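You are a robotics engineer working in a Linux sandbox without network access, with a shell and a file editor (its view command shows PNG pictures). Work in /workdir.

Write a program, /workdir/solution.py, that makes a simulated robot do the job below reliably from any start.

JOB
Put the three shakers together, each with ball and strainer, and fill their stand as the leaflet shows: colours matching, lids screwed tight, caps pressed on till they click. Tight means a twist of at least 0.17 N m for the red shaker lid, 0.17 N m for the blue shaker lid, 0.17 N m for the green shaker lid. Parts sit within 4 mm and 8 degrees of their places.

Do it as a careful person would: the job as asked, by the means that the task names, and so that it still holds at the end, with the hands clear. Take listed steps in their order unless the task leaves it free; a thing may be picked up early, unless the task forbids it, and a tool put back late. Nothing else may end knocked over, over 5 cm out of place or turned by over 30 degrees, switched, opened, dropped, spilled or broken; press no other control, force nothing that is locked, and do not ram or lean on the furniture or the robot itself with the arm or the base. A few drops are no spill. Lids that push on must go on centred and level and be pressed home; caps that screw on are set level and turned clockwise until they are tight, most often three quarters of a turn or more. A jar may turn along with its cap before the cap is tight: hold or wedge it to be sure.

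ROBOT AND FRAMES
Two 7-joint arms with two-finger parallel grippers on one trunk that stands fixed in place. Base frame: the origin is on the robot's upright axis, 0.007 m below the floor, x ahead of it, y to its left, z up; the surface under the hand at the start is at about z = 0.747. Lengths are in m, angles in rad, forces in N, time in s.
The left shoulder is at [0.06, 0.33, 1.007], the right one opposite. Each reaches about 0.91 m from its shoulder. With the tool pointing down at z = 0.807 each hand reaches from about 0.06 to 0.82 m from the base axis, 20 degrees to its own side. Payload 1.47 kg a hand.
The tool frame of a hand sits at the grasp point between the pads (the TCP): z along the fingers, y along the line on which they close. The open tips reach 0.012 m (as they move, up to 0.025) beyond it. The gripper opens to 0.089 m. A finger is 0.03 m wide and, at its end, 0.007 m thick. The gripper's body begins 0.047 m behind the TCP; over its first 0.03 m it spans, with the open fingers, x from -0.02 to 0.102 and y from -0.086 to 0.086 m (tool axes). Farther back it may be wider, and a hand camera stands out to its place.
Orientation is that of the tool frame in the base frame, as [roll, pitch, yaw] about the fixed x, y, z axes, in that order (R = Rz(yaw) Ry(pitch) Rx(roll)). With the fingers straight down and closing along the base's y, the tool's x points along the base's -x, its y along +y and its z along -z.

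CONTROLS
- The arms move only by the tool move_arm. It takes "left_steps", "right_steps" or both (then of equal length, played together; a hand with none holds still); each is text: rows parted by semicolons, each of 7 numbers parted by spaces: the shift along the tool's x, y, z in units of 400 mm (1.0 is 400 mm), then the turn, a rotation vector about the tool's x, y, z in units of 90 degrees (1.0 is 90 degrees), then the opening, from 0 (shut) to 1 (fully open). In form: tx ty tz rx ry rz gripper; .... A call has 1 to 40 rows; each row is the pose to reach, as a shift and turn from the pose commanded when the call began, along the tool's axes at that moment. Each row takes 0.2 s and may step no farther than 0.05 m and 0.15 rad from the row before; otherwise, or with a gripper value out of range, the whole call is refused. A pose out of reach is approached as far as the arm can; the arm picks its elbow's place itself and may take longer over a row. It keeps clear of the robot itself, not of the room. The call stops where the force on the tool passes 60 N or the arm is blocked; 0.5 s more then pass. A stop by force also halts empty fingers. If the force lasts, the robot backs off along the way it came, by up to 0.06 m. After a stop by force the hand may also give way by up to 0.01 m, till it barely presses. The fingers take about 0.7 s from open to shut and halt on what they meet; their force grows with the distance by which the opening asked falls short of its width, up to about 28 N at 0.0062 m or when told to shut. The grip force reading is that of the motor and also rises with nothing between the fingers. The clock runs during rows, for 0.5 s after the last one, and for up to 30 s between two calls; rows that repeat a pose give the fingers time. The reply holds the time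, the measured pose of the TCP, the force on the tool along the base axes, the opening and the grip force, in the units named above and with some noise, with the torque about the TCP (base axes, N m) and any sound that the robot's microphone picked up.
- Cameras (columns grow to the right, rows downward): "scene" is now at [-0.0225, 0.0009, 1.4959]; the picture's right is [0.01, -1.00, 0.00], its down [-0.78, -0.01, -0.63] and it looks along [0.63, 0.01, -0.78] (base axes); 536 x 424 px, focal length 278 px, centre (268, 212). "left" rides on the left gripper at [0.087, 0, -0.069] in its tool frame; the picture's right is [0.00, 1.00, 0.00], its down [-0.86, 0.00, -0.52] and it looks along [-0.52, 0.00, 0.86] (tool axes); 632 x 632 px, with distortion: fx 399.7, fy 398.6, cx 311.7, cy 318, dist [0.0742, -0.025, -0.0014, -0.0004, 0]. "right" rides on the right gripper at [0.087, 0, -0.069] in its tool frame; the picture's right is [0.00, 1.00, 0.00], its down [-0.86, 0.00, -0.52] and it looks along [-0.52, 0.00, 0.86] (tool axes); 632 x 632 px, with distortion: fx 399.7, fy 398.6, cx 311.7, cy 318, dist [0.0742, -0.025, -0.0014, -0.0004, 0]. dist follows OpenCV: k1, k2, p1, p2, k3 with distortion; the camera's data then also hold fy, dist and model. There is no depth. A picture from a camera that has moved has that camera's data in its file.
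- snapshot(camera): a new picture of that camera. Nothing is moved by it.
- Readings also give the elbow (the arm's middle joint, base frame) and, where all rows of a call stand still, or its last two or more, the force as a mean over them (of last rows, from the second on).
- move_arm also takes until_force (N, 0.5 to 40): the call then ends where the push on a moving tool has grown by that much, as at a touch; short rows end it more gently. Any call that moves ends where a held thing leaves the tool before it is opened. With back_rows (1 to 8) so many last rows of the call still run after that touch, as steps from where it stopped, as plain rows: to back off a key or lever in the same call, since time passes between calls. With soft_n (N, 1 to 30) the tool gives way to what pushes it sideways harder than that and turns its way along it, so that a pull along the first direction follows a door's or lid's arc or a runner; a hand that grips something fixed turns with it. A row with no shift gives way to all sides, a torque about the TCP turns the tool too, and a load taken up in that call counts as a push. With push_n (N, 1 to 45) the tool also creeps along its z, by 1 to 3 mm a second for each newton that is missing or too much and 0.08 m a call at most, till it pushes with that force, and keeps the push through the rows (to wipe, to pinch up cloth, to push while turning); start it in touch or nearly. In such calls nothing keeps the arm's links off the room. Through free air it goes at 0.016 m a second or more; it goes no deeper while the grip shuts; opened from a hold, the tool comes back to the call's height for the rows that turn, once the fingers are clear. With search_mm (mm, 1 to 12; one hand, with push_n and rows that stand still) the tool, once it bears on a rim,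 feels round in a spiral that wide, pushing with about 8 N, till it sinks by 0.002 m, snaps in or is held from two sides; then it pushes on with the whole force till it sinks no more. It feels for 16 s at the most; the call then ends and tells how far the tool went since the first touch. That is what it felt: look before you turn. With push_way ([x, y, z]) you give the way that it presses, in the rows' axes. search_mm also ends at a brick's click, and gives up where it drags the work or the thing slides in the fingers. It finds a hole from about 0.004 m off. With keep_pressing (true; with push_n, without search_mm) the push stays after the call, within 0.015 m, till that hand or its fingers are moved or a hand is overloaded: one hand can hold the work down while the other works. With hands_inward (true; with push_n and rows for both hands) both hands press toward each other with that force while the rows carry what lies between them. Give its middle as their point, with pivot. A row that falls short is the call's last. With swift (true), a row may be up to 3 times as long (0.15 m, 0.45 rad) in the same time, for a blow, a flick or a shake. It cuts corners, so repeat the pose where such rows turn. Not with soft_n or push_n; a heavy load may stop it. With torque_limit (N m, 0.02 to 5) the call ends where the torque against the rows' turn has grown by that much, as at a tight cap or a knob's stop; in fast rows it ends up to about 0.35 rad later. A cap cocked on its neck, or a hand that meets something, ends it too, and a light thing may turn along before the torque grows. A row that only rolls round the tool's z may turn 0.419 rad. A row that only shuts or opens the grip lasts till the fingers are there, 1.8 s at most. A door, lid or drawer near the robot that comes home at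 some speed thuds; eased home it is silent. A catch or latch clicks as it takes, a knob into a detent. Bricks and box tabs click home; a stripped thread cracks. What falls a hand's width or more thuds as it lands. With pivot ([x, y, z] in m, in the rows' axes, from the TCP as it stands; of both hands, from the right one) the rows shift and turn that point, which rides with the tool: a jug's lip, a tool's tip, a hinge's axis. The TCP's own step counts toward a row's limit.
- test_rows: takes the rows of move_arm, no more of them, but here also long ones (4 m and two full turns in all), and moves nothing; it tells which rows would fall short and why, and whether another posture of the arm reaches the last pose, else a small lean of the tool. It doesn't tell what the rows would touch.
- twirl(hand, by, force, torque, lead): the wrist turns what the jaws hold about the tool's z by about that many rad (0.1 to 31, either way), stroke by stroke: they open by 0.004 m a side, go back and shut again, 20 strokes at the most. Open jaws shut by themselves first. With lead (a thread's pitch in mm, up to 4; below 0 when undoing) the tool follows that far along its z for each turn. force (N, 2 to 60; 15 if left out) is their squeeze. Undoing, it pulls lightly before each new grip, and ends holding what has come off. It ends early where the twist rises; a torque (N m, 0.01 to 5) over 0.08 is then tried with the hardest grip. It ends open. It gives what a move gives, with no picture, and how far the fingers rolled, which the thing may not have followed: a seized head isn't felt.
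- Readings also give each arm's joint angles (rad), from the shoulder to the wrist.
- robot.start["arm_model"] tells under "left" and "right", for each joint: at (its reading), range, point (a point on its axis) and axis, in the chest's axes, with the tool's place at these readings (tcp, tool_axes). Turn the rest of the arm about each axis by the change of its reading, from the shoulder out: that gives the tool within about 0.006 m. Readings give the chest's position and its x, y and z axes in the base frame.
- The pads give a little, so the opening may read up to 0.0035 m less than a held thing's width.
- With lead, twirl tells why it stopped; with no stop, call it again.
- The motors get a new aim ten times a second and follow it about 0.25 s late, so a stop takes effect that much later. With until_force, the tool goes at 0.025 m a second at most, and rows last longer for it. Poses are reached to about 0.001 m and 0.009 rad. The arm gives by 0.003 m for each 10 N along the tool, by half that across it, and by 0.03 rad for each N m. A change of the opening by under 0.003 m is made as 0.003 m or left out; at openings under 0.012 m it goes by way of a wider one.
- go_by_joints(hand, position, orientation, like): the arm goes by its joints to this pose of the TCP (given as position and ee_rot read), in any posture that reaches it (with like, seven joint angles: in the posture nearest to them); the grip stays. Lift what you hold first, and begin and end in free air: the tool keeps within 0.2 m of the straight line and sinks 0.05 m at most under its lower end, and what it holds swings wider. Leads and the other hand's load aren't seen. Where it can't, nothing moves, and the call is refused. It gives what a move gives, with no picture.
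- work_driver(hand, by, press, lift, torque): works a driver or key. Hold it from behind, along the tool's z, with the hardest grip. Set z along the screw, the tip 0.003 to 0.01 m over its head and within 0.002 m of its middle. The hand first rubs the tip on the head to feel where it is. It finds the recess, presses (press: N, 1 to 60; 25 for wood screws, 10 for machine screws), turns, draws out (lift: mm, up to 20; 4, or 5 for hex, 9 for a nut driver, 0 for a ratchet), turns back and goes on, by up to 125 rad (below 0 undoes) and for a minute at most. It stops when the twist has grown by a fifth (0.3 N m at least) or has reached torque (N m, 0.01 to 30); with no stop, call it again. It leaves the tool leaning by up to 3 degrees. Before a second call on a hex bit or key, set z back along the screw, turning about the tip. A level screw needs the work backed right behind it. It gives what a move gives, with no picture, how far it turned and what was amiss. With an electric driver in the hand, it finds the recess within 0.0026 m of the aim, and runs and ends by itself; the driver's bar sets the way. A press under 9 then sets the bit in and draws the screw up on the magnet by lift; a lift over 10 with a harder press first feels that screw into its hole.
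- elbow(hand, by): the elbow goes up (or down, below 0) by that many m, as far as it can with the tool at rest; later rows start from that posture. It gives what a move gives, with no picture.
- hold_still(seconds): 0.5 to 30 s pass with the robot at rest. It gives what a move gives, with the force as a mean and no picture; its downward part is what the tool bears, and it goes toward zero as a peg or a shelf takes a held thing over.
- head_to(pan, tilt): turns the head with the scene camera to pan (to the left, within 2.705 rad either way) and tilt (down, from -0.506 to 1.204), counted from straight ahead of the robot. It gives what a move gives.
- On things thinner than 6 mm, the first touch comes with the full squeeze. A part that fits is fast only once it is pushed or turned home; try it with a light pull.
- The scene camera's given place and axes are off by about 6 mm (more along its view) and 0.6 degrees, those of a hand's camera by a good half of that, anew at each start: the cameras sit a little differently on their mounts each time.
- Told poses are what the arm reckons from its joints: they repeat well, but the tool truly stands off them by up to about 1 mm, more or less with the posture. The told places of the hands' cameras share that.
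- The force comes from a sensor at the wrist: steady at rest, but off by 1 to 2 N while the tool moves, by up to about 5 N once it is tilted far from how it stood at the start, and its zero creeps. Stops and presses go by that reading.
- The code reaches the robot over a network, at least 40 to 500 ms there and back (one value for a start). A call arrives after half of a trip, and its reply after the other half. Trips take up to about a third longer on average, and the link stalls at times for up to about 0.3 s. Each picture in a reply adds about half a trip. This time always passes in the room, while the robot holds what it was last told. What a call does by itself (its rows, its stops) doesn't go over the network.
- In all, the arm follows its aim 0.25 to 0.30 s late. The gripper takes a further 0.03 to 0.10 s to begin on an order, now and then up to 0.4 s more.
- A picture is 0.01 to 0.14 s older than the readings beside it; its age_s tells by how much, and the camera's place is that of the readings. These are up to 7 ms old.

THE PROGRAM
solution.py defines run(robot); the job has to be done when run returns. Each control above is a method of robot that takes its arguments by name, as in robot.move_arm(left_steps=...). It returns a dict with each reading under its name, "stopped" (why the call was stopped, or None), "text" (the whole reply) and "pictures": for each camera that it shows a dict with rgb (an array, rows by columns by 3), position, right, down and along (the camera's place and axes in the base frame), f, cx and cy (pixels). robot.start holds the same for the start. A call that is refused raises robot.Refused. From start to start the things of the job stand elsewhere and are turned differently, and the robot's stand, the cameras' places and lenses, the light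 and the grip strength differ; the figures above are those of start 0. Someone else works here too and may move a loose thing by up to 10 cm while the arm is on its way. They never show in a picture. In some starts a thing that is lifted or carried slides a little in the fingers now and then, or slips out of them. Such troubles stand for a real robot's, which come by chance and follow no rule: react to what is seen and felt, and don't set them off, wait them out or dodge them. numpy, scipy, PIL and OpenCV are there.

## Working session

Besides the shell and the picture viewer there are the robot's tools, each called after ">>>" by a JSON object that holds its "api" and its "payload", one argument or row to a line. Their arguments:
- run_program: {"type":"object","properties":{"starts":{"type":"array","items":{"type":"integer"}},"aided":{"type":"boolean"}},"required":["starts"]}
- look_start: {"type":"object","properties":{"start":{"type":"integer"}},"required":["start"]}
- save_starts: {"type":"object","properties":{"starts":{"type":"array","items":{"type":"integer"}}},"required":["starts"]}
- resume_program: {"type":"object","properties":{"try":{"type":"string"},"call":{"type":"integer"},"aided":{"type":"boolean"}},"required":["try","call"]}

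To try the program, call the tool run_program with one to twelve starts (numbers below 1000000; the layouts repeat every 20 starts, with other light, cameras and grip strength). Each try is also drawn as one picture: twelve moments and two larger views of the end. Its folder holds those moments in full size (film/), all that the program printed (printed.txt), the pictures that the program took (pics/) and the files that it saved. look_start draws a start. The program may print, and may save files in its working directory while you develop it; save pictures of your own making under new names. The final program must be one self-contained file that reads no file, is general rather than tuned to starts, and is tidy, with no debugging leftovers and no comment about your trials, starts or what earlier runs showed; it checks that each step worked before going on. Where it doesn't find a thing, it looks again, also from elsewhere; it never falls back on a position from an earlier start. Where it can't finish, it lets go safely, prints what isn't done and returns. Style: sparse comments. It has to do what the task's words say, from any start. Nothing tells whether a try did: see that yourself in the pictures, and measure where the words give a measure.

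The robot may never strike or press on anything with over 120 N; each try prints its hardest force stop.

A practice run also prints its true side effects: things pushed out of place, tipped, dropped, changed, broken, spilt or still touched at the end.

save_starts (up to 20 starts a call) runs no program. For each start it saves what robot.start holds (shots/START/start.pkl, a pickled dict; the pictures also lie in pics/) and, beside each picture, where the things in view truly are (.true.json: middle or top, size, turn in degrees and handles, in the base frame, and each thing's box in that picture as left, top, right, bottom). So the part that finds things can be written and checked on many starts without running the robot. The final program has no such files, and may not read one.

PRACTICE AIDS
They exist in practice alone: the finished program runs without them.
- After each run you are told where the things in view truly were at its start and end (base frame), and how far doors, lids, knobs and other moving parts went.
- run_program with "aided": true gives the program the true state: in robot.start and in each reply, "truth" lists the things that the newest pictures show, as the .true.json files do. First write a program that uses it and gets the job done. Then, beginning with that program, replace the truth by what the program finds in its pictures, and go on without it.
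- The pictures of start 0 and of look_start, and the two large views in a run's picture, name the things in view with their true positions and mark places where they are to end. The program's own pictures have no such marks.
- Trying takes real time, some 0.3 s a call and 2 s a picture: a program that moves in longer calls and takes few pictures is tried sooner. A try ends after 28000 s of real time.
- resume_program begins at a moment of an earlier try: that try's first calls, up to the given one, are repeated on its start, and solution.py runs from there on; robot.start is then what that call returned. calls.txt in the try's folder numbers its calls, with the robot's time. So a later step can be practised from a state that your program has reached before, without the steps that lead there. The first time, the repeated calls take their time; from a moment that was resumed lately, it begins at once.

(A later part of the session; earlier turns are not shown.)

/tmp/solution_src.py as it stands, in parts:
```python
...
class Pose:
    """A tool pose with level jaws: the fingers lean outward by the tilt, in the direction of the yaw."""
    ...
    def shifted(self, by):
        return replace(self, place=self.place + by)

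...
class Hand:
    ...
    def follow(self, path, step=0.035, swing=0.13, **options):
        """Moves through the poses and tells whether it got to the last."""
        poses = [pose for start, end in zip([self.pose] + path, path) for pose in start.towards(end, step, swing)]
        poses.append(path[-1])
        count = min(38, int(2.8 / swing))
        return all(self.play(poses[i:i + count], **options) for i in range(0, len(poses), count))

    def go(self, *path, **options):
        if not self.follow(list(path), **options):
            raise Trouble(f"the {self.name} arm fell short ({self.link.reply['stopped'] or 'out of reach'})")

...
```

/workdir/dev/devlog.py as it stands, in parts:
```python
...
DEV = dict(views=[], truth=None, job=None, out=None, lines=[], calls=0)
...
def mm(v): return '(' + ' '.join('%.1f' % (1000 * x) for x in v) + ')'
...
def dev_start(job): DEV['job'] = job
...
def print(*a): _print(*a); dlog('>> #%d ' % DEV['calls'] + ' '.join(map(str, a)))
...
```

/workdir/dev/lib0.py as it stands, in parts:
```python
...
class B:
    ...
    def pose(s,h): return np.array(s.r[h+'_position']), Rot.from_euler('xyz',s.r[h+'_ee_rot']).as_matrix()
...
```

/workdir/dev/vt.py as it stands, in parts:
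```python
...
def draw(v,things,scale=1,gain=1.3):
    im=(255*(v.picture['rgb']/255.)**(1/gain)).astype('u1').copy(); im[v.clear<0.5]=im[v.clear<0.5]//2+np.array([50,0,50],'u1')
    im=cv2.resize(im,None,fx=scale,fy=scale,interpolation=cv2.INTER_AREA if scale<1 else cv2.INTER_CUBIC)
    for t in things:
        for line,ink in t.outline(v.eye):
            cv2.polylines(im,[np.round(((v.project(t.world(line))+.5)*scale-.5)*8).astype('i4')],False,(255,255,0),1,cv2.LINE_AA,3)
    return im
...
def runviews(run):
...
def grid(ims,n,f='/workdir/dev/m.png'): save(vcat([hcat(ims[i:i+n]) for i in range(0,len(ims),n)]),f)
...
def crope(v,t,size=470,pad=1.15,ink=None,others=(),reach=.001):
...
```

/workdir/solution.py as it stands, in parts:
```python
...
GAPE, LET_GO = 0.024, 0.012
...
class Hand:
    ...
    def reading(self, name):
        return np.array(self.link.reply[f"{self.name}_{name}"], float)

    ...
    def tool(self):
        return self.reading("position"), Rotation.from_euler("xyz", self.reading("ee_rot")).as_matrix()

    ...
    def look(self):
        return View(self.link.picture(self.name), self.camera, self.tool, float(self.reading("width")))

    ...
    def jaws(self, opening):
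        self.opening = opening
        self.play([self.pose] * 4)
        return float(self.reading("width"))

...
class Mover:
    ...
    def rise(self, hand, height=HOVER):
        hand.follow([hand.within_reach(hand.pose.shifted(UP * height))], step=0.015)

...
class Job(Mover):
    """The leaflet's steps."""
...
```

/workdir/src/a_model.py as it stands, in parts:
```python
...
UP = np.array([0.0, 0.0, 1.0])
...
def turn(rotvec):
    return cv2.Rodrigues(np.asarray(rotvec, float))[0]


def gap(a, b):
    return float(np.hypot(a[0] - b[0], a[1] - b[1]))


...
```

```bash
cd /workdir && cat runs/019_start77/log.txt | cut -c1-130 | head -190
```

```text
   #49 stock red cup d(2.4 -1.9 0.0) q0.84
   #49 stock blue cup d(4.0 -5.0 1.0) q0.73
   #49 stock green cup d(0.4 -5.3 0.5) q0.78
blue cup [0.929 0.191] -> stand [0.725 0.119] left t1.0 y-0.2 -0.3 |#49 109s
   #52 seen blue cup d(-0.3 -0.1 0.1) lean0.0 q0.95 err(-1.0 -1.4 1.9) tt0
   #54 seen blue cup d(-0.1 -0.2 0.3) lean0.0 q0.90 err(-1.0 -1.6 2.2) tt0
   #56 seen blue cup d(0.2 0.4 0.3) lean0.0 q0.88 err(-0.8 -2.0 2.1) tt0
   held #59 blue cup d(0.9 -0.0 -0.1) lean0.9 q0.84 err(-1.7 -1.2 1.6) tt1
   #59 seen stand d(-0.8 -0.8 0.0) lean0.0 q1.00 err(-0.5 -2.2 1.2) tt0
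   set above 1.1 |#62 153s
   #65 seen blue cup d(-1.3 -0.4 0.6) lean0.1 q0.87 err(-1.9 -1.7 1.3) tt0
red cup [0.727 0.333] -> stand [0.72  0.208] left t0.0 y0.0 -0.8 |#65 156s
   #67 seen red cup d(0.4 0.4 1.3) lean0.0 q0.90 err(-0.3 -0.8 2.0) tt0
   #69 seen red cup d(-0.2 -0.4 -0.0) lean0.0 q0.90 err(-0.4 -1.1 2.0) tt0
   #71 seen red cup d(0.3 0.1 0.4) lean0.0 q0.95 err(0.1 -0.6 2.4) tt1
   held #74 red cup d(0.3 0.0 -0.2) lean0.4 q0.87 err(0.5 -1.1 2.3) tt0
   #74 seen stand d(1.6 1.3 0.0) lean0.0 q0.96 err(0.1 -0.9 1.2) tt0
   set above 1.6 |#77 175s
   #80 seen red cup d(1.6 -1.0 1.3) lean0.8 q0.77 err(1.5 -1.8 2.0) tt0
green cup [0.647 0.37 ] -> stand [0.73  0.029] left t0.4 y0.1 -0.8 |#80 179s
   #82 seen green cup d(-0.2 -0.3 0.6) lean0.0 q0.83 err(0.0 -1.2 1.8) tt0
   #84 seen green cup d(-0.1 -0.0 -0.1) lean0.0 q0.84 err(-0.1 -1.2 1.7) tt0
   #86 seen green cup d(0.2 0.0 0.2) lean0.0 q0.91 err(0.2 -1.1 2.0) tt0
   held #90 green cup d(-4.3 -0.0 3.7) lean1.8 q0.59 err(-0.6 -0.8 6.3) tt1
   #90 seen stand d(-0.6 -0.4 0.0) lean0.0 q1.00 err(-0.5 -1.3 1.2) tt0
   set above 28.4 |#93 202s
   held #96 green cup d(-0.6 -0.0 0.8) lean0.6 q0.46 err(-0.2 -1.2 7.4) tt3
   #96 seen stand d(-0.2 -0.4 0.0) lean0.0 q0.96 err(-0.7 -1.7 1.2) tt0
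   set above 28.4 |#99 209s
   held #102 green cup d(-0.9 -0.0 0.1) lean0.1 q0.68 err(-0.6 -1.5 6.7) tt3
   #102 seen stand d(0.1 0.3 0.0) lean0.0 q0.94 err(-0.6 -1.4 1.2) tt0
   set above 28.9 |#105 216s
   held #108 green cup d(-1.2 0.0 0.2) lean0.7 q0.61 err(-0.1 -1.0 6.5) tt2
   #108 seen stand d(0.3 0.2 0.0) lean0.0 q1.00 err(-0.3 -1.2 1.2) tt0
   set above 5.8 |#111 225s
   #114 seen green cup d(-1.1 1.0 1.2) lean0.2 q0.84 err(-0.2 -0.5 1.9) tt0
ball [0.566 0.375] -> red cup [0.722 0.208] left t0.2 y0.1 -0.2 |#114 228s
   #117 seen ball d(-0.0 -1.0 0.0) lean0.0 q0.89 err(-0.7 -1.2 1.4) tt0
   #119 seen ball d(-1.2 -0.0 0.0) lean0.0 q0.86 err(-2.0 -1.3 1.4) tt0
   #123 seen red cup d(-1.8 0.5 0.7) lean0.0 q0.97 err(-0.2 -1.3 1.5) tt0
   set above -0.1 |#125 248s
   ! #126 ['heard: thud']
   wire 0.23 |#129 254s thud
ball [0.477 0.269] -> blue cup [0.723 0.117] left t0.2 y-0.1 -0.3 |#129 254s thud
   #131 seen ball d(2.2 -1.0 0.0) lean0.0 q0.85 err(0.4 -0.9 1.4) tt0
   #133 seen ball d(-2.4 0.1 0.0) lean0.0 q0.81 err(-2.0 -0.8 1.4) tt0
   #137 seen blue cup d(0.5 0.7 0.9) lean0.0 q0.91 err(-0.5 -1.0 1.6) tt0
   set above 0.2 |#139 273s
   ! #140 ['heard: thud']
   wire 0.31 |#143 279s thud
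ball [0.612 0.266] -> green cup [0.729 0.03 ] left t0.4 y0.3 -0.4 |#143 279s thud
   #145 seen ball d(2.1 -1.0 0.0) lean0.0 q0.83 err(0.5 -1.7 1.4) tt0
   #147 seen ball d(0.0 1.0 0.0) lean0.0 q0.75 err(0.5 -0.7 1.4) tt0
   #151 seen green cup d(-0.8 -0.5 0.6) lean0.0 q1.00 err(-1.0 -1.0 1.3) tt0
   set above -0.4 |#153 297s
   ! #154 ['heard: thud']
   wire 0.30 |#157 303s thud
strainer [0.582 0.192] -> red cup [0.72  0.209] left t0.2 y-0.5 -0.2 |#157 303s thud
   #159 seen strainer d(-1.1 -0.1 -1.1) lean0.0 q0.98 err(-1.4 -0.1 0.7) tt0
   #161 seen strainer d(-0.5 0.1 0.1) lean0.0 q1.00 err(-1.9 -0.1 0.9) tt0
   #163 seen strainer d(-0.6 0.5 -0.2) lean0.0 q0.95 err(-1.9 -0.6 0.5) tt0
   #166 seen red cup d(-1.2 0.5 0.1) lean0.0 q0.95 err(-0.4 -0.7 1.5) tt0
   set above -0.8 |#169 323s
   #172 seen strainer d(-2.0 2.0 -4.4) lean1.8 q0.73 err(-3.1 -0.9 -2.9) tt0
strainer [0.471 0.15 ] -> blue cup [0.724 0.118] left t0.2 y-0.4 -0.3 |#172 326s
   #174 seen strainer d(-1.4 -0.3 -0.9) lean0.0 q0.99 err(-1.1 0.1 0.6) tt0
   #176 seen strainer d(-0.4 -0.1 -0.0) lean0.0 q1.00 err(-1.5 0.0 0.5) tt0
   #178 seen strainer d(0.0 0.4 0.1) lean0.0 q0.98 err(-2.0 -0.5 0.7) tt0
   #181 seen blue cup d(0.4 1.0 -0.3) lean0.0 q0.91 err(-0.1 -1.0 1.3) tt0
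   set above 0.0 |#184 347s
   #187 seen strainer d(-1.8 1.9 -4.6) lean3.1 q0.73 err(-2.3 -0.4 -3.4) tt0
strainer [ 0.493 -0.075] -> green cup [0.728 0.029] left t0.4 y-0.8 -0.4 |#187 351s
   #189 seen strainer d(-1.2 -0.4 -1.0) lean0.0 q0.99 err(-1.8 -0.6 0.8) tt0
   #191 seen strainer d(-0.2 0.3 0.5) lean0.0 q1.00 err(-2.0 -0.3 1.3) tt0
   #193 seen strainer d(-0.3 0.0 0.7) lean0.0 q0.97 err(-2.1 -0.6 1.5) tt0
   #196 seen green cup d(1.0 -0.5 -0.0) lean0.0 q1.00 err(-0.9 -1.5 1.3) tt0
   set above 0.4 |#199 372s
   #202 seen strainer d(-0.1 1.3 -2.9) lean4.1 q0.75 err(-2.7 0.1 -1.7) tt0
red cup [0.719 0.209] -> red cup [0.48 0.  ] left t0.0 y-0.8 -0.7 |#202 375s
   #204 seen red cup d(1.1 0.8 0.4) lean0.0 q0.71 err(-0.4 -0.9 2.0) tt0
   #206 seen red cup d(-0.1 -0.2 -0.3) lean0.0 q0.82 err(-0.4 -1.0 1.7) tt0
   #208 seen red cup d(0.6 -0.2 0.1) lean0.0 q0.90 err(0.3 -1.1 2.1) tt0
   held #211 red cup d(0.6 0.0 0.0) lean0.3 q0.93 err(-0.9 -0.4 1.3) tt0
   set above 0.8 |#214 394s
   #217 seen red cup d(1.2 -0.1 0.9) lean0.3 q0.87 err(-0.2 -1.2 1.7) tt0
red lid [ 0.68  -0.317] -> red cup [ 0.481 -0.   ] right t0.0 y0.0 0.7 |#217 398s
   #222 seen red lid d(-0.6 -0.0 1.1) lean0.0 q1.00 err(-0.9 -1.2 0.8) tt0
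   #224 seen red lid d(0.2 -0.2 0.4) lean0.0 q0.86 err(-0.7 -1.4 1.2) tt0
   #226 seen red lid d(0.2 -0.1 0.4) lean0.0 q0.86 err(-0.7 -1.3 1.2) tt0
   held #229 red lid d(-0.0 -0.0 0.1) lean0.6 q0.88 err(-0.0 -1.0 1.1) tt0
   #229 seen red cup d(0.6 -0.1 0.3) lean0.0 q0.83 err(0.4 -1.3 1.0) tt0
   set above -0.1 |#233 429s
   #236 seen red lid d(-2.4 -3.2 -1.1) lean0.7 q0.97 err(-0.2 -0.6 0.4) tt0
   #241 seen red loose shaker d(-4.8 -3.7 -1.0) lean0.0 q0.93 err(-2.4 -1.0 -0.0) tt0
   #243 seen red loose shaker d(0.3 0.3 0.8) lean0.0 q0.77 err(-2.1 -0.6 0.8) tt0
   #245 seen red loose shaker d(0.4 -0.1 0.1) lean0.0 q0.44 err(-2.0 -1.1 0.0) tt0
holding left yaw -1.57 q [ 2.079 -1.82  -1.943  2.258 -0.073  0.325 -1.95 ] elbow [0.2379 0.5502 0.916 ] |#245 454s
   #248 seen red lid d(2.4 -0.4 0.3) lean0.0 q0.98 err(0.4 -0.5 0.8) tt0
   ! #251 ['fingers rolled: 9.355', 'strokes: 5', 'stopped: the twist at the wrist rose to the torque asked for']
   twirl the twist at the wrist rose to the torque asked for 9.355 dz -5.4 |#251 505s
   #254 seen red lid d(0.2 3.0 -5.8) lean0.0 q0.99 err(0.6 -0.5 1.0) tt0
   lid at 141.8 |#254 511s
red shaker [ 0.48  -0.001] -> stand [0.721 0.209] left t0.0 y-0.7 -0.8 |#258 522s
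   #261 seen red shaker d(-1.2 1.0 -0.6) lean0.0 q0.95 err(-0.6 -0.5 0.1) tt0
   #263 seen red shaker d(-0.2 -0.1 0.5) lean0.0 q0.88 err(-0.8 -0.6 0.6) tt0
   #265 seen red shaker d(0.4 0.5 0.5) lean0.0 q0.94 err(-0.2 0.0 0.7) tt0
   held #268 red shaker d(-0.6 -0.0 0.6) lean0.9 q0.97 err(0.7 -1.1 2.1) tt0
   #268 seen stand d(0.8 1.2 0.0) lean0.0 q0.98 err(1.5 0.0 1.2) tt0
   set above 1.8 |#271 544s
   #274 seen red shaker d(0.9 -0.9 0.5) lean0.9 q0.97 err(0.8 -0.5 1.2) tt0
blue cup [0.724 0.119] -> blue cup [0.48 0.  ] left t0.2 y-0.9 -0.7 |#274 548s
   #276 seen blue cup d(0.5 1.0 0.2) lean0.0 q0.91 err(-0.5 -0.0 1.5) tt0
   #278 seen blue cup d(0.0 -0.2 0.4) lean0.0 q0.75 err(-0.5 -0.2 1.9) tt0
   #280 seen blue cup d(0.3 0.1 0.3) lean0.0 q0.72 err(-0.3 0.1 1.7) tt0
   held #283 blue cup d(0.9 -0.0 0.5) lean0.3 q0.88 err(-1.2 -0.9 0.8) tt0
   set above -0.4 |#286 566s
   #289 seen blue cup d(1.7 -0.6 -0.3) lean0.2 q0.98 err(-0.6 -0.5 0.4) tt0
blue lid [0.577 0.043] -> blue cup [ 0.481 -0.   ] left t0.0 y0.5 -0.7 |#289 570s
   #291 seen blue lid d(-1.1 -0.3 -0.4) lean0.0 q1.00 err(-1.1 -1.2 1.0) tt0
   #293 seen blue lid d(0.1 0.1 0.4) lean0.0 q0.98 err(-1.0 -1.1 1.4) tt0
   #295 seen blue lid d(1.0 0.0 0.4) lean0.0 q0.98 err(-1.0 -1.1 1.4) tt0
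   held #298 blue lid d(0.2 0.0 0.2) lean0.4 q0.60 err(-1.4 -0.1 0.0) tt0
   #298 seen blue cup d(-0.1 0.1 -0.1) lean0.0 q0.95 err(-0.7 -0.3 0.6) tt0
   set above -0.1 |#301 591s
   #304 seen blue lid d(-0.3 0.5 -0.7) lean0.9 q0.75 err(-1.3 0.4 0.5) tt0
   #310 seen blue loose shaker d(-1.4 -0.7 -1.1) lean0.0 q0.95 err(-2.1 -1.1 -0.5) tt0
   #312 seen blue loose shaker d(0.2 0.4 -0.0) lean0.0 q0.53 err(-1.9 -0.7 -0.6) tt0
   #314 seen blue loose shaker d(0.5 -0.2 1.1) lean0.0 q0.69 err(-2.6 -1.2 0.6) tt0
holding left yaw -1.57 q [ 2.112 -1.737 -1.932  2.243  0.15   0.344 -2.107] elbow [0.2491 0.5501 0.9399] |#314 619s
   #317 seen blue lid d(2.3 0.4 -0.2) lean0.0 q0.94 err(-0.3 -0.8 0.9) tt0
   ! #320 ['fingers rolled: 9.338', 'strokes: 5', 'stopped: the twist at the wrist rose to the torque asked for']
   twirl the twist at the wrist rose to the torque asked for 9.338 dz -4.0 |#320 669s
   #323 seen blue lid d(0.5 0.4 -5.9) lean0.0 q0.93 err(0.1 -1.4 -0.1) tt0
   lid at 141.7 |#323 676s
blue shaker [ 0.483 -0.   ] -> stand [0.726 0.12 ] left t0.2 y-0.7 -0.9 |#327 686s
   #329 seen blue shaker d(-1.3 0.9 -0.2) lean0.0 q1.00 err(-0.2 -0.5 0.5) tt0
   #331 seen blue shaker d(-0.2 0.2 0.1) lean0.0 q0.79 err(-0.4 -0.3 0.6) tt0
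   #333 seen blue shaker d(-0.5 0.8 0.1) lean0.0 q0.91 err(-0.7 -0.7 0.6) tt0
   held #336 blue shaker d(-1.7 -0.0 1.1) lean1.4 q0.72 err(0.0 0.1 2.1) tt0
   #336 seen stand d(-1.1 -0.4 0.0) lean0.0 q1.00 err(0.4 -0.4 1.2) tt0
   set above 1.9 |#339 707s
   #342 seen blue shaker d(-1.2 1.1 -0.5) lean0.5 q0.97 err(-1.1 1.0 0.2) tt0
green cup [0.729 0.029] -> green cup [0.48 0.  ] right t0.6 y0.9 0.7 |#342 710s
   #347 seen green cup d(1.7 -0.5 -0.6) lean0.0 q1.00 err(0.8 -2.0 0.7) tt0
   #349 seen green cup d(0.3 -0.1 0.3) lean0.0 q0.99 err(1.1 -2.0 1.0) tt0
   #351 seen green cup d(-0.5 0.0 0.6) lean0.0 q0.96 err(0.3 -1.9 1.2) tt0
   held #354 green cup d(-0.4 -0.0 0.1) lean0.4 q0.90 err(-0.2 -0.9 1.5) tt1
   set above 0.4 |#357 741s
   #360 seen green cup d(1.0 0.2 0.2) lean0.3 q0.94 err(0.2 -1.1 0.9) tt0
green lid [ 0.576 -0.066] -> green cup [ 0.481 -0.   ] right t0.0 y1.7 0.7 |#360 744s
   #362 seen green lid d(0.8 -1.0 -0.2) lean0.0 q0.99 err(1.0 -2.0 0.8) tt0
   #364 seen green lid d(0.1 0.1 0.3) lean0.0 q0.83 err(1.2 -1.9 1.1) tt0
   #366 seen green lid d(0.7 0.1 0.4) lean0.0 q0.76 err(0.7 -1.9 1.2) tt0
   held #369 green lid d(0.0 0.0 -0.4) lean0.3 q0.86 err(-0.4 -0.5 0.3) tt0
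   #369 seen green cup d(-0.1 0.3 0.1) lean0.0 q0.89 err(0.0 -0.8 0.8) tt0
   set above -0.2 |#372 766s
   #375 seen green lid d(0.3 -0.0 -1.0) lean0.8 q0.96 err(0.2 -1.0 0.3) tt0
   #380 seen green loose shaker d(-2.2 -0.6 -0.4) lean0.0 q1.00 err(-2.1 -1.3 0.4) tt0
   #382 seen green loose shaker d(0.1 0.6 0.5) lean0.0 q0.82 err(-2.0 -0.7 0.9) tt0
   #384 seen green loose shaker d(-0.2 0.1 0.4) lean0.0 q0.55 err(-2.4 -1.2 0.8) tt0
holding left yaw -1.57 q [ 2.051 -1.873 -1.948  2.251 -0.229  0.34  -1.826] elbow [0.2301 0.55   0.901 ] |#384 791s
   #387 seen green lid d(2.8 0.2 -0.6) lean0.0 q0.95 err(0.5 -1.0 -0.3) tt0
   ! #390 ['fingers rolled: 9.338', 'strokes: 5', 'stopped: the twist at the wrist rose to the torque asked for']
   twirl the twist at the wrist rose to the torque asked for 9.338 dz -5.5 |#390 844s
   #393 seen green lid d(0.6 0.9 -5.6) lean0.0 q0.93 err(0.0 -1.1 1.1) tt0
   lid at 141.9 |#393 850s
green shaker [0.482 0.001] -> stand [0.73 0.03] left t0.4 y-0.7 -1.0 |#397 862s
   #399 seen green shaker d(-2.2 0.8 -1.0) lean0.0 q0.96 err(-1.2 -1.2 -0.3) tt0
   #401 seen green shaker d(-0.1 0.1 0.0) lean0.0 q0.93 err(-1.3 -1.1 -0.2) tt0
   #403 seen green shaker d(0.4 0.7 1.2) lean0.0 q0.89 err(-0.8 -0.6 0.9) tt0
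   held #406 green shaker d(-1.8 -0.0 -0.1) lean0.9 q0.66 err(-0.1 0.5 1.8) tt0
   #406 seen stand d(-0.1 -0.1 0.0) lean0.0 q1.00 err(0.4 -0.5 1.2) tt0
   set above 1.0 |#409 882s
   #412 seen green shaker d(-0.0 1.2 -0.2) lean0.3 q0.96 err(-0.6 0.6 0.5) tt0
red cap [ 0.564 -0.279] -> red cap [0.5 0. ] right t0.0 y0.1 0.6 |#412 885s
   #417 seen red cap d(-0.7 -0.6 -0.8) lean0.0 q1.00 err(-1.0 -0.6 -1.3) tt0
   #419 seen red cap d(-0.4 -0.1 0.4) lean0.0 q1.00 err(-1.4 -0.7 -0.8) tt0
   #421 seen red cap d(-0.5 0.6 0.3) lean0.0 q1.00 err(-1.4 -1.0 -1.0) tt0
   held #424 red cap d(-0.3 -0.0 0.0) lean1.0 q1.00 err(-0.7 -1.5 -1.6) tt0
   set above -2.1 |#426 914s
   #429 seen red cap d(1.2 1.0 -1.6) lean4.0 q1.00 err(0.8 -0.7 -0.4) tt0
red cap [0.502 0.001] -> red shaker [0.721 0.21 ] left t0.2 y-0.6 -0.2 |#429 917s
   #434 seen red cap d(-1.8 0.6 -1.6) lean0.0 q1.00 err(-1.0 -0.1 -0.4) tt0
   #436 seen red cap d(-0.7 0.3 -0.1) lean0.0 q1.00 err(-1.7 0.3 -0.5) tt0
   #438 seen red cap d(0.0 -0.5 0.2) lean0.0 q1.00 err(-2.0 -0.6 -0.2) tt0
   held #441 red cap d(-0.4 -0.0 -0.6) lean0.3 q1.00 err(-1.9 -1.1 -1.0) tt0
   #441 seen red shaker d(-1.0 -0.1 -0.3) lean0.0 q1.00 err(-0.4 -0.4 0.4) tt0
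   set above -1.5 |#443 948s
   press 10 foot 177.9 |#444 950s
   ! #445 ['heard: snap']
```

View /workdir/runs/019_start77/film.png

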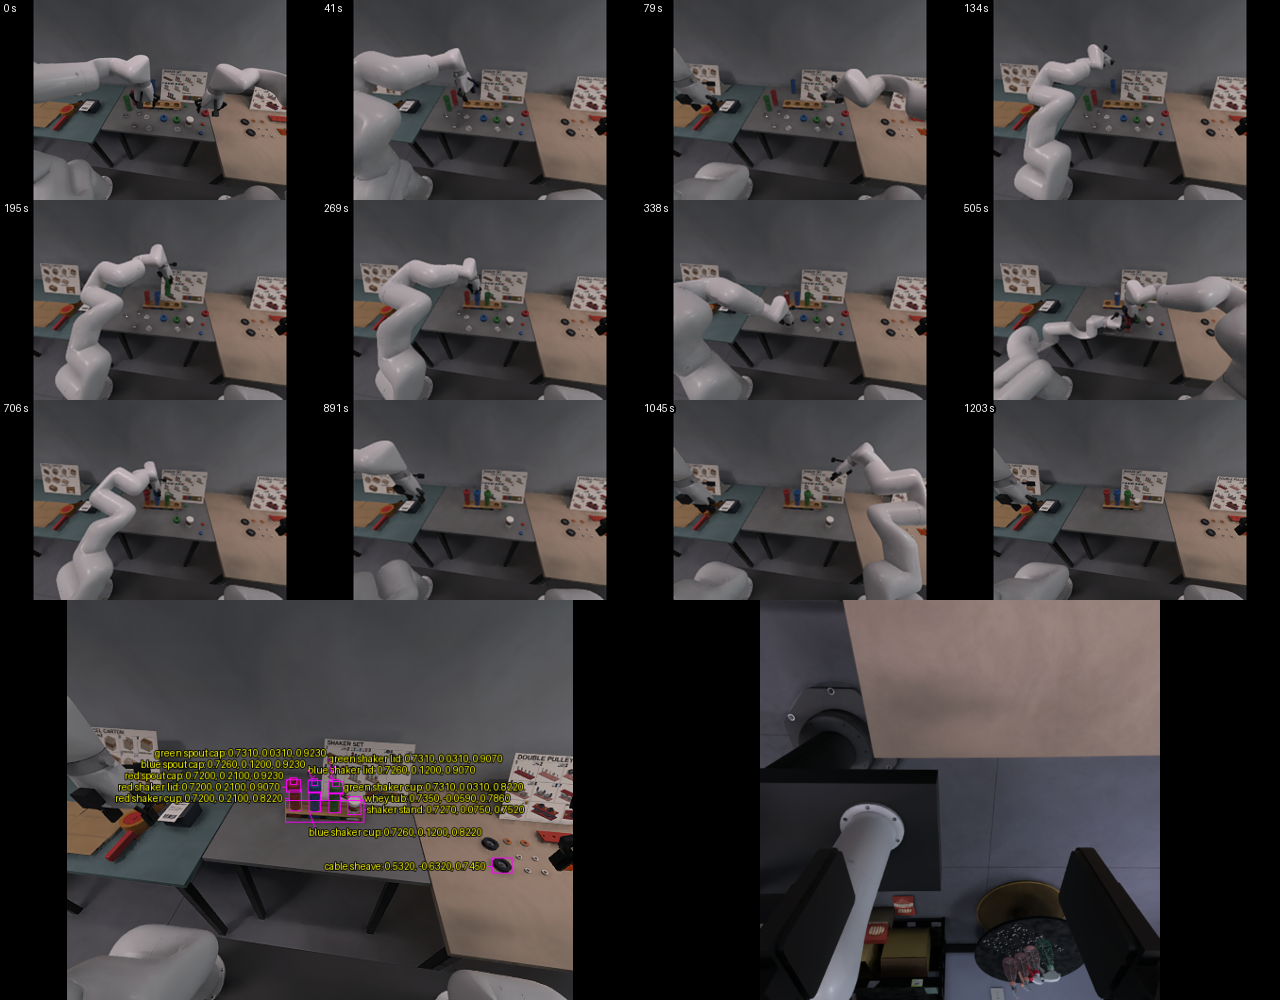

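```bash
cd /workdir && cat > dev/ctx.sh <<'EOF'
#!/bin/bash
# ctx.sh RUN [n-th trouble] [lines before] [after]
f=/workdir/runs/$1/log.txt; n=$(grep -n '^>>' $f | sed -n "${2:-1}p" | cut -d: -f1); echo "== $1"; sed -n "$((n-${3:-10}>0?n-${3:-10}:1)),$((n+${4:-0}))p" $f | sed 's/ lean0.0//; s/^   //' | cut -c1-125
EOF
chmod +x dev/ctx.sh; dev/ctx.sh 019_start60 1 10; dev/ctx.sh 019_start61 1 5; dev/ctx.sh 019_start65 1 5;  dev/ctx.sh 019_start68 2 11; dev/ctx.sh 019_start69 1 4; dev/ctx.sh 019_start69 2 8;  dev/ctx.sh 019_start69 3 8; dev/ctx.sh 019_start73 1 8; dev/ctx.sh 019_start78 1 4; grep -h -A1 -E "press (20|30|40)" runs/019_start{77,73,69}/log.txt | grep -v '^--' | cut -c1-100
```

```text
== 019_start60
set above -0.1 |#198 423s
#201 seen red cup d(-0.4 1.4 -0.0) q0.93 err(0.6 -0.6 0.4) tt0
red lid [ 0.713 -0.326] -> red cup [0.5   0.001] right t0.0 y1.0 0.6 |#201 427s
#206 seen red lid d(-0.4 -0.4 -0.5) q0.84 err(-0.1 -0.1 0.3) tt0
#208 seen red lid d(0.2 -0.0 -0.4) q0.63 err(0.1 -0.2 -0.0) tt0
#210 seen red lid d(-0.1 -0.4 -0.3) q0.56 err(-0.2 -0.5 0.1) tt0
held #214 red lid d(0.6 -0.0 1.0) lean0.5 q0.76 err(-0.2 -0.8 0.5) tt0
#214 seen red cup d(-0.1 0.9 0.7) q0.94 err(0.5 0.3 1.1) tt0
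set above 2.6 |#218 464s
#221 seen red lid d(-0.9 -2.1 4.2) lean6.1 q0.25 err(9.6 16.3 13.7) tt50
>> #221 red shaker's lid: the red lid is not in its place
== 019_start61
#132 seen green cup d(-0.1 0.6 -0.3) lean0.2 q0.80 err(-0.4 0.2 -0.0) tt0
ball [0.544 0.556] -> red cup [0.668 0.336] left t0.0 y0.4 0.0 |#132 250s
#135 seen ball d(1.0 -2.0 0.0) q0.91 err(-0.9 -0.6 0.9) tt0
#137 seen ball d(-3.0 -1.5 0.0) q0.80 err(-3.9 -2.1 0.9) tt0
! #140 ['heard: thud', 'stopped in row 6 (left hand): the held thing left the tool; the commanded pose is now the measured on
>> #140 red shaker's ball: the ball slipped out of the fingers
== 019_start65
set above 0.1 |#112 250s
! #113 ['heard: thud']
wire 0.38 |#116 256s thud
ball [0.658 0.251] -> blue cup [ 0.696 -0.01 ] left t0.4 y-0.1 -0.5 |#116 256s thud
#118 seen ball d(0.0 0.0 0.0) q0.00 err(-18.3 85.1 0.3) tt0
>> #118 blue shaker's ball: the ball has moved
== 019_start68
red cap [ 0.568 -0.478] -> red shaker [ 0.641 -0.001] right t0.2 y-0.3 0.5 |#454 963s
#457 seen red cap d(-0.2 0.1 -0.8) q1.00 err(-0.3 -0.4 -2.1) tt0
#459 seen red cap d(-0.5 0.1 -0.3) q1.00 err(-0.8 -0.3 -2.4) tt0
#461 seen red cap d(-0.1 0.1 -0.1) q1.00 err(-1.4 -0.3 -2.3) tt0
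held #465 red cap d(-0.8 0.0 -0.9) lean0.5 q1.00 err(-1.9 -0.4 -3.1) tt1
#465 seen red shaker d(-0.0 0.7 -0.6) q1.00 err(-0.1 0.0 -0.3) tt0
set above -2.1 |#467 986s
press 10 foot 177.1 |#468 989s
press 20 foot 173.7 |#469 992s
press 30 foot 173.5 |#470 996s
press 40 foot 174.8 |#471 1001s
>> #471 red shaker's cap: the red cap didn't click
== 019_start69
#216 seen red cup d(-0.6 0.6 1.3) q0.94 err(-0.3 0.1 3.0) tt0
set above -0.4 |#219 483s
#222 seen red lid d(0.4 -0.1 -0.3) lean0.1 q1.00 err(0.1 -0.1 2.1) tt0
#227 seen red loose shaker d(0.2 -0.0 -1.5) q0.95 err(-0.1 0.0 1.5) tt0
>> #229 red lid tight: something is in the way at the red loose shaker
== 019_start69
>> #229 red lid tight: something is in the way at the red loose shaker
tub [0.528 0.056] -> tub [ 0.56 -0.14] right t0.2 y0.7 -0.2 |#275 630s
#278 seen tub d(0.9 0.5 1.6) q0.85 err(-0.1 -0.2 1.3) tt0
#280 seen tub d(0.4 0.7 1.0) q0.60 err(0.2 0.5 2.3) tt0
#282 seen tub d(0.7 0.8 1.2) q0.80 err(0.5 0.6 2.5) tt0
held #285 tub d(2.8 -0.0 1.3) lean1.2 q0.60 err(2.4 -0.6 3.8) tt0
set above 2.4 |#288 657s
#291 seen tub d(-12.6 0.7 2.3) lean10.1 q0.73 err(-3.2 -0.8 2.8) tt0
>> #291 red lid tight: the tub sits askew
== 019_start69
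#510 seen blue shaker d(0.2 -0.6 -0.1) q1.00 err(0.2 -0.6 1.6) tt0
set above -1.4 |#513 1264s
press 10 foot 178.4 |#514 1266s
press 20 foot 177.7 |#515 1270s
! #516 ['heard: snap', 'hardest press of base, trunk or arm so far: 66 N', 'stops so far: 3']
press 30 foot 176.8 |#516 1274s snap
! #518 ['hardest press of base, trunk or arm so far: 66 N', 'stops so far: 3', 'stopped in row 5 (right hand): the held thing
#519 seen blue cap d(-0.4 0.9 -1.0) lean4.5 q0.23 err(0.2 -0.3 2.0) tt0
>> #519 blue shaker's cap: the blue cap is not in its place
== 019_start73
#502 seen green shaker d(-0.0 0.1 0.2) q1.00 err(-0.0 0.6 -1.3) tt0
set above 10.8 |#505 1077s
held #508 green cap d(-0.9 -0.0 -1.3) lean1.4 q0.91
#508 seen green shaker d(-0.1 -0.2 -0.1) q1.00 err(-0.1 0.4 -1.4) tt0
set above -1.7 |#510 1085s
! #511 ['heard: snap']
press 10 foot 175.3 |#511 1088s snap
#514 seen green cap d(0.5 0.2 5.2) lean7.1 q0.52
>> #514 green shaker's cap: the green cap sits askew
== 019_start78
#191 seen strainer d(0.5 0.3 1.1) q0.83 err(0.1 -0.2 0.6) tt0
#194 seen red cup d(-0.1 -0.1 -0.1) q0.93 err(-0.5 -0.0 -0.0) tt0
set above 0.7 |#197 391s
#200 seen strainer d(-0.6 0.1 6.6) lean7.6 q0.47 err(0.2 0.5 6.5) tt0
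>> #200 red shaker's strainer: the strainer sits askew
   press 20 foot 176.4 |#445 954s snap
   #448 seen red cap d(-0.4 -0.1 1.4) lean4.4 q0.40 err(-1.5 -0.3 4.2) tt0
   press 20 foot 177.6 |#481 1024s
   ! #482 ['heard: snap']
   press 30 foot 173.5 |#482 1028s snap
   ! #484 ['stopped in row 5 (left hand): the held thing left the tool; the commanded pose is now th
   press 20 foot 173.1 |#502 1071s snap
   #505 seen green cap d(0.7 -0.0 -0.3) lean0.3 q0.45
   press 20 foot 173.9 |#495 1222s
   press 30 foot 173.6 |#496 1227s
   ! #497 ['heard: snap', 'hardest press of base, trunk or arm so far: 66 N', 'stops so far: 3', 'st
   press 40 foot 169.9 |#497 1232s snap
   #500 seen red cap d(0.1 1.2 -0.5) lean1.7 q0.60 err(0.4 0.5 2.9) tt0
   press 20 foot 177.7 |#515 1270s
   ! #516 ['heard: snap', 'hardest press of base, trunk or arm so far: 66 N', 'stops so far: 3']
   press 30 foot 176.8 |#516 1274s snap
   ! #518 ['hardest press of base, trunk or arm so far: 66 N', 'stops so far: 3', 'stopped in row 5 
```

```bash
cd /workdir/dev && export OMP_NUM_THREADS=1 && cat > show.py <<'EOF'
"""show.py RUN:call[:pad] ... -> crops of the last fit in those views"""
from vt import *
ims=[];R={}
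for a in sys.argv[1:]:
    r,c,*p=a.split(':'); r=r if '_' in r else '*_start'+r
    if r not in R: R[r]=runviews(sorted(glob.glob('/workdir/runs/'+r))[-1].split('/')[-1])
    v=R[r][int(c)]
    if p==['0'] or not v.fits: ims.append(cv2.resize(draw(v,[],1),(400,400),interpolation=cv2.INTER_AREA)); continue
    t=v.fits[-1][1]; oth=[o for o in v.things if not(o.kind==t.kind and gap(o.foot,t.foot)<.02)]
    ims.append(crope(v,t,400,float(p[0]) if p else 1.5,others=oth,reach=.002))
grid(ims,3)
EOF
python3 show.py 60:221 78:200 77:172 69:519:2.5 73:514:2.5 69:291 2>&1 | tail -3; sed -n '218,221p' ../runs/019_start60/calls.txt | cut -c1-250;  sed -n '226,232p' ../runs/019_start69/calls.txt | cut -c1-250; grep -n "hardest" ../runs/019*/log.txt | head -3 | cut -c1-250
```

```text
218 463.9 s move_arm
219 465.6 s move_arm
220 467.5 s move_arm
221 467.8 s snapshot
226 503.8 s move_arm
227 504.1 s snapshot
228 510.0 s move_arm
229 512.7 s move_arm
230 517.9 s move_arm
231 522.0 s move_arm
232 525.5 s move_arm
../runs/019_start69/log.txt:98:   ! #305 ['hardest press of base, trunk or arm so far: 66 N', 'stops so far: 2', 'fingers rolled: 9.18', 'strokes: 5', 'stopped: the twist at the wrist rose to the torque asked for']
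../runs/019_start69/log.txt:130:   ! #376 ['hardest press of base, trunk or arm so far: 66 N', 'stops so far: 2', 'fingers rolled: 9.355', 'strokes: 5', 'stopped: the twist at the wrist rose to the torque asked for']
../runs/019_start69/log.txt:165:   ! #454 ['hardest press of base, trunk or arm so far: 66 N', 'stops so far: 2', 'fingers rolled: 9.407', 'strokes: 5', 'stopped: the twist at the wrist rose to the torque asked for']
```

View /workdir/dev/m.png

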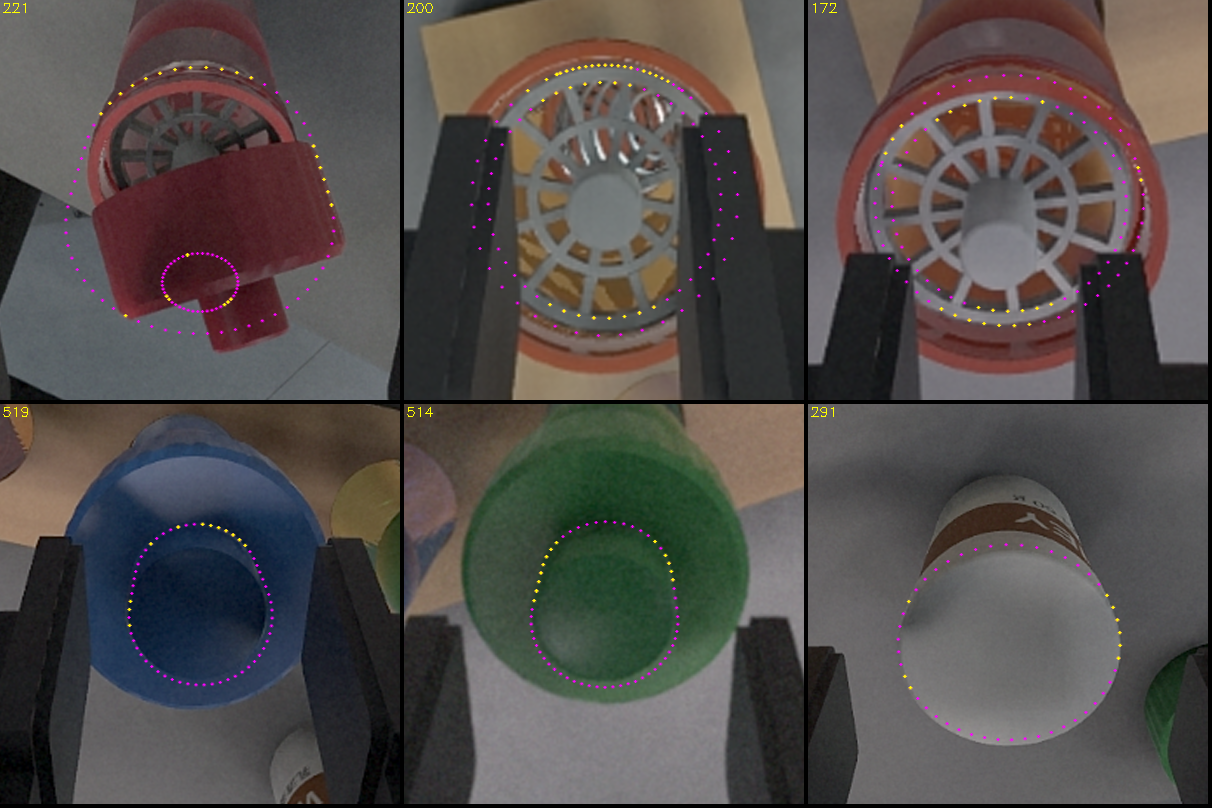

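```bash
cd /workdir && cat > build.sh <<'EOF'
#!/bin/bash
# ./build.sh dev|final|x FILE
cd /workdir
if [ "$1" = final ]; then cat src/*.py | grep -v '#DEV' > solution.py; elif [ "$1" = x ]; then cat src/*.py dev/devlog.py dev/xlib.py $2 > solution.py; else cat src/*.py dev/devlog.py > solution.py; fi
python3 -B -c "import solution" && wc -l solution.py
EOF
cat > dev/xlib.py <<'EOF'

def tell(h, *names, tag=''):
    h.look(); t = DEV['truth']; t = t['things'] if isinstance(t, dict) else t
    print(tag, 'tcp', h.tool[0].round(4), 'F', h.reading('contact_force'), 'w', h.reading('width'), *['| %s %s tilt %s yaw %s' % (x['name'], x['centre'], x['tilt'], x['yaw']) for x in t if x['name'] in names])
EOF
cat > dev/x1.py <<'EOF'
def _run(robot):
    j = Job(robot); dev_start(j); h = j.hands[1]; N = ('red shaker lid', 'red shaker cup')
    tell(h, *N, tag='down')
    h.jaws(h.reading('width') + LET_GO); tell(h, *N, tag='open')
    for _ in range(3):
        j.rise(h, 0.015); tell(h, *N, tag='up')
EOF
./build.sh x dev/x1.py
```

```text
1469 solution.py
```

>>> {"api": "resume_program", "payload": {
  "try": "019_start60",
  "call": 218,
  "aided": true
}}

```text
start 60: the program ran to its end; ended at 473 s after 9 calls; force stops 0; side effects: none; picture: runs/020_start60/film.png
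truly, at the start (base frame, m): shaker stand middle [0.689, 0.073, 0.763], turned -86.0 degrees; red shaker cup middle [0.552, 0.211, 0.825], turned -177.0 degrees; whisk ball middle [0.418, 0.065, 0.764], turned -177.0 degrees; strainer middle [0.722, 0.318, 0.758], turned -22.0 degrees; blue shaker cup middle [0.818, 0.325, 0.825], turned -105.0 degrees; whisk ball middle [0.575, 0.378, 0.764], turned -67.0 degrees; strainer middle [0.532, 0.041, 0.758], turned 55.0 degrees; green shaker cup middle [0.473, 0.303, 0.825], turned 118.0 degrees; whisk ball middle [0.582, 0.312, 0.764], turned -44.0 degrees; strainer middle [0.435, -0.085, 0.758], turned 115.0 degrees; whey tub middle [0.444, -0.249, 0.789], turned 81.0 degrees; red shaker lid middle [0.713, -0.326, 0.768], turned -92.0 degrees; red spout cap middle [0.614, -0.29, 0.756], turned 102.0 degrees; blue shaker lid middle [0.618, -0.373, 0.768], turned -117.0 degrees; blue spout cap middle [0.593, -0.075, 0.756], turned 61.0 degrees; green shaker lid middle [0.686, -0.223, 0.768], turned -121.0 degrees
truly, at the end (base frame, m): shaker stand middle [0.689, 0.073, 0.763], turned -86.0 degrees; red shaker cup middle [0.505, 0.011, 0.825], turned 157.0 degrees; whisk ball middle [0.693, 0.03, 0.776], turned -173.0 degrees; strainer middle [0.505, 0.012, 0.901], turned -14.0 degrees; blue shaker cup middle [0.686, 0.118, 0.833], turned -124.0 degrees; whisk ball middle [0.507, 0.011, 0.769], turned 31.0 degrees; strainer middle [0.686, 0.118, 0.908], turned 68.0 degrees; green shaker cup middle [0.694, 0.027, 0.833], turned 86.0 degrees; whisk ball middle [0.687, 0.115, 0.777], turned -41.0 degrees; strainer middle [0.694, 0.028, 0.908], turned 138.0 degrees; whey tub middle [0.444, -0.249, 0.789], turned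 81.0 degrees; red shaker lid middle [0.461, -0.108, 0.77], turned -149.0 degrees; red spout cap middle [0.614, -0.29, 0.756], turned 102.0 degrees; blue shaker lid middle [0.618, -0.373, 0.768], turned -117.0 degrees; blue spout cap middle [0.593, -0.075, 0.756], turned 61.0 degrees; green shaker lid middle [0.686, -0.223, 0.768], turned -121.0 degrees
down tcp [0.5003 0.003  0.9259] F [-0.2 -0.3 -0.2] w 0.0591 | red shaker cup [0.499, 0.002, 0.825] tilt 0 yaw 159.0 | red shaker lid [0.501, 0.004, 0.921] tilt 5 yaw -112.0
open tcp [0.5003 0.0031 0.9259] F [-0.1 -0.3  0. ] w 0.0713 | red shaker cup [0.505, 0.011, 0.825] tilt 0 yaw 157.0 | red shaker lid [0.461, -0.108, 0.77] tilt 143 yaw -149.0
up tcp [0.5    0.003  0.9411] F [-0.1 -0.6 -0.3] w 0.0713 | red shaker cup [0.505, 0.011, 0.825] tilt 0 yaw 157.0 | red shaker lid [0.461, -0.108, 0.77] tilt 143 yaw -149.0
up tcp [0.5005 0.0031 0.956 ] F [-0.2 -0.4 -0.2] w 0.0713 | red shaker cup [0.505, 0.011, 0.825] tilt 0 yaw 157.0 | red shaker lid [0.461, -0.108, 0.77] tilt 143 yaw -149.0
up tcp [0.5    0.0027 0.971 ] F [-0.1 -0.3  0. ] w 0.0713 | red shaker cup [0.505, 0.011, 0.825] tilt 0 yaw 157.0 | red shaker lid [0.461, -0.108, 0.77] tilt 143 yaw -149.0
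```

```bash
cd /workdir && cat >> dev/xlib.py <<'EOF'
def tru(name):
    t = DEV['truth']; t = t['things'] if isinstance(t, dict) else t
    return next((x for x in t if x['name'] == name), None)
EOF
cat > dev/x1.py <<'EOF'
def _run(robot):
    j = Job(robot); dev_start(j); h = j.hands[1]; h.opening = 0
    def st(tag):
        h.look(); c, l = tru('red shaker cup'), tru('red shaker lid')
        return '%s cup%s t%s rel%s t%s F%.0f' % (tag, mm(np.array(c['centre'])[:2] - (.5, 0)), c['tilt'], mm(np.array(l['centre']) - c['centre'] - UP * .0915), l['tilt'], h.reading('contact_force')[2])
    h.look(); c, l = tru('red shaker cup'), tru('red shaker lid'); off = h.tool[0] - l['centre']; off[:2] = 0; yaw = h.pose.yaw
    for dx, dy, hook in ((0, 0, 0), (1.2, 0, 0), (0, 1.2, 0), (2.2, 0, 1), (-2.2, 0, 1), (0, 1.8, 1), (-2, -1.5, 1), (2, 1.5, 1), (-2, 0, 0), (0, 2, 0)):
        c = np.array(tru('red shaker cup')['centre']); foot = c + UP * .0705 + turn(UP * yaw) @ (dx * .001, dy * .001, 0)
        inh = -(off + UP * .021) @ Pose(c, yaw, 0).axes
        def P(a, z, t):
            p = Pose(foot + turn(UP * yaw) @ (a, 0, z), yaw, t); return p.shifted(-p.axes @ inh)
        if hook:
            h.go(P(-.003, .025, .15), P(-.003, .015, .15), step=.015)
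            h.follow([P(-.003, .0085, .15), P(-.003, .0085, .15), P(.002, .0085, .15), P(.002, .0085, .15), P(.002, .004, 0), P(0, .004, 0)], step=.002, swing=.04, until_force=4)
        else: h.go(P(0, .025, 0), P(0, .012, 0), step=.015)
        h.follow([P(0, -.004, 0)], step=.0015, until_force=3)
        s = '%s above %.1f ' % ((dx, dy, hook), (h.tool[0][2] - P(0, 0, 0).place[2]) * 1000) + st('down')
        l = tru('red shaker lid')
        if l['tilt'] > 2: print(s); h.go(P(0, .03, 0)); break
        h.jaws(.0715); print(s, st('| open'))
        l = tru('red shaker lid')
        if l['tilt'] > 5: break
        h.go(Pose(l['centre'] + off, yaw, 0)); h.jaws(0); j.rise(h, .03); h.look()
EOF
./build.sh x dev/x1.py
```

```text
1489 solution.py
```

>>> {"api": "resume_program", "payload": {
  "try": "019_start60",
  "call": 214,
  "aided": true
}}

```text
start 60: the program ran to its end; ended at 602 s after 96 calls; force stops 0; side effects: sk lid red is still touched; picture: runs/021_start60/film.png
truly, at the start (base frame, m): shaker stand middle [0.689, 0.073, 0.763], turned -86.0 degrees; red shaker cup middle [0.552, 0.211, 0.825], turned -177.0 degrees; whisk ball middle [0.418, 0.065, 0.764], turned -177.0 degrees; strainer middle [0.722, 0.318, 0.758], turned -22.0 degrees; blue shaker cup middle [0.818, 0.325, 0.825], turned -105.0 degrees; whisk ball middle [0.575, 0.378, 0.764], turned -67.0 degrees; strainer middle [0.532, 0.041, 0.758], turned 55.0 degrees; green shaker cup middle [0.473, 0.303, 0.825], turned 118.0 degrees; whisk ball middle [0.582, 0.312, 0.764], turned -44.0 degrees; strainer middle [0.435, -0.085, 0.758], turned 115.0 degrees; whey tub middle [0.444, -0.249, 0.789], turned 81.0 degrees; red shaker lid middle [0.713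, -0.326, 0.768], turned -92.0 degrees; red spout cap middle [0.614, -0.29, 0.756], turned 102.0 degrees; blue shaker lid middle [0.618, -0.373, 0.768], turned -117.0 degrees; blue spout cap middle [0.593, -0.075, 0.756], turned 61.0 degrees; green shaker lid middle [0.686, -0.223, 0.768], turned -121.0 degrees
truly, at the end (base frame, m): shaker stand middle [0.689, 0.073, 0.763], turned -86.0 degrees; red shaker cup middle [0.501, 0.009, 0.855], turned 163.0 degrees; whisk ball middle [0.693, 0.03, 0.776], turned -173.0 degrees; strainer middle [0.501, 0.01, 0.93], turned -13.0 degrees; blue shaker cup middle [0.686, 0.118, 0.833], turned -124.0 degrees; whisk ball middle [0.502, 0.011, 0.799], turned 18.0 degrees; strainer middle [0.686, 0.118, 0.908], turned 68.0 degrees; green shaker cup middle [0.694, 0.027, 0.833], turned 86.0 degrees; whisk ball middle [0.687, 0.115, 0.777], turned -41.0 degrees; strainer middle [0.694, 0.028, 0.908], turned 138.0 degrees; whey tub middle [0.444, -0.249, 0.789], turned 81.0 degrees; red shaker lid middle [0.501, 0.009, 0.947], turned -109.0 degrees; red spout cap middle [0.614, -0.29, 0.756], turned 102.0 degrees; blue shaker lid middle [0.618, -0.373, 0.768], turned -117.0 degrees; blue spout cap middle [0.593, -0.075, 0.756], turned 61.0 degrees; green shaker lid middle [0.686, -0.223, 0.768], turned -121.0 degrees
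(0, 0, 0) above 0.1 down cup(0.0 2.0) t0 rel(-1.0 0.0 -0.5) t0 F0 | open cup(0.0 2.0) t0 rel(0.0 0.0 -0.5) t0 F-0
(1.2, 0, 0) above -4.8 down cup(1.0 1.0) t0 rel(-1.0 1.0 -0.5) t0 F-1 | open cup(1.0 1.0) t0 rel(0.0 0.0 -0.5) t0 F-0
(0, 1.2, 0) above -4.0 down cup(1.0 3.0) t0 rel(0.0 0.0 0.5) t0 F-1 | open cup(1.0 2.0) t0 rel(0.0 0.0 -0.5) t0 F0
(2.2, 0, 1) above -3.9 down cup(3.0 5.0) t0 rel(0.0 0.0 0.5) t0 F-1 | open cup(3.0 5.0) t0 rel(0.0 0.0 -0.5) t0 F0
(-2.2, 0, 1) above -3.7 down cup(3.0 4.0) t1 rel(-1.0 1.0 -0.5) t1 F-1 | open cup(1.0 5.0) t0 rel(0.0 0.0 -0.5) t0 F0
(0, 1.8, 1) above -3.8 down cup(2.0 7.0) t0 rel(0.0 0.0 0.5) t0 F-1 | open cup(2.0 7.0) t0 rel(0.0 0.0 -0.5) t0 F0
(-2, -1.5, 1) above -4.3 down cup(1.0 5.0) t0 rel(1.0 0.0 0.5) t0 F-1 | open cup(2.0 3.0) t0 rel(0.0 0.0 -0.5) t0 F0
(2, 1.5, 1) above -4.3 down cup(2.0 5.0) t0 rel(0.0 0.0 -0.5) t0 F-1 | open cup(2.0 6.0) t0 rel(0.0 0.0 -0.5) t0 F-0
(-2, 0, 0) above -4.2 down cup(1.0 5.0) t0 rel(0.0 -1.0 0.5) t0 F-1 | open cup(0.0 7.0) t0 rel(0.0 0.0 -0.5) t0 F0
(0, 2, 0) above -4.2 down cup(0.0 9.0) t0 rel(0.0 0.0 -0.5) t0 F-0 | open cup(1.0 9.0) t0 rel(0.0 0.0 -0.5) t0 F0
```

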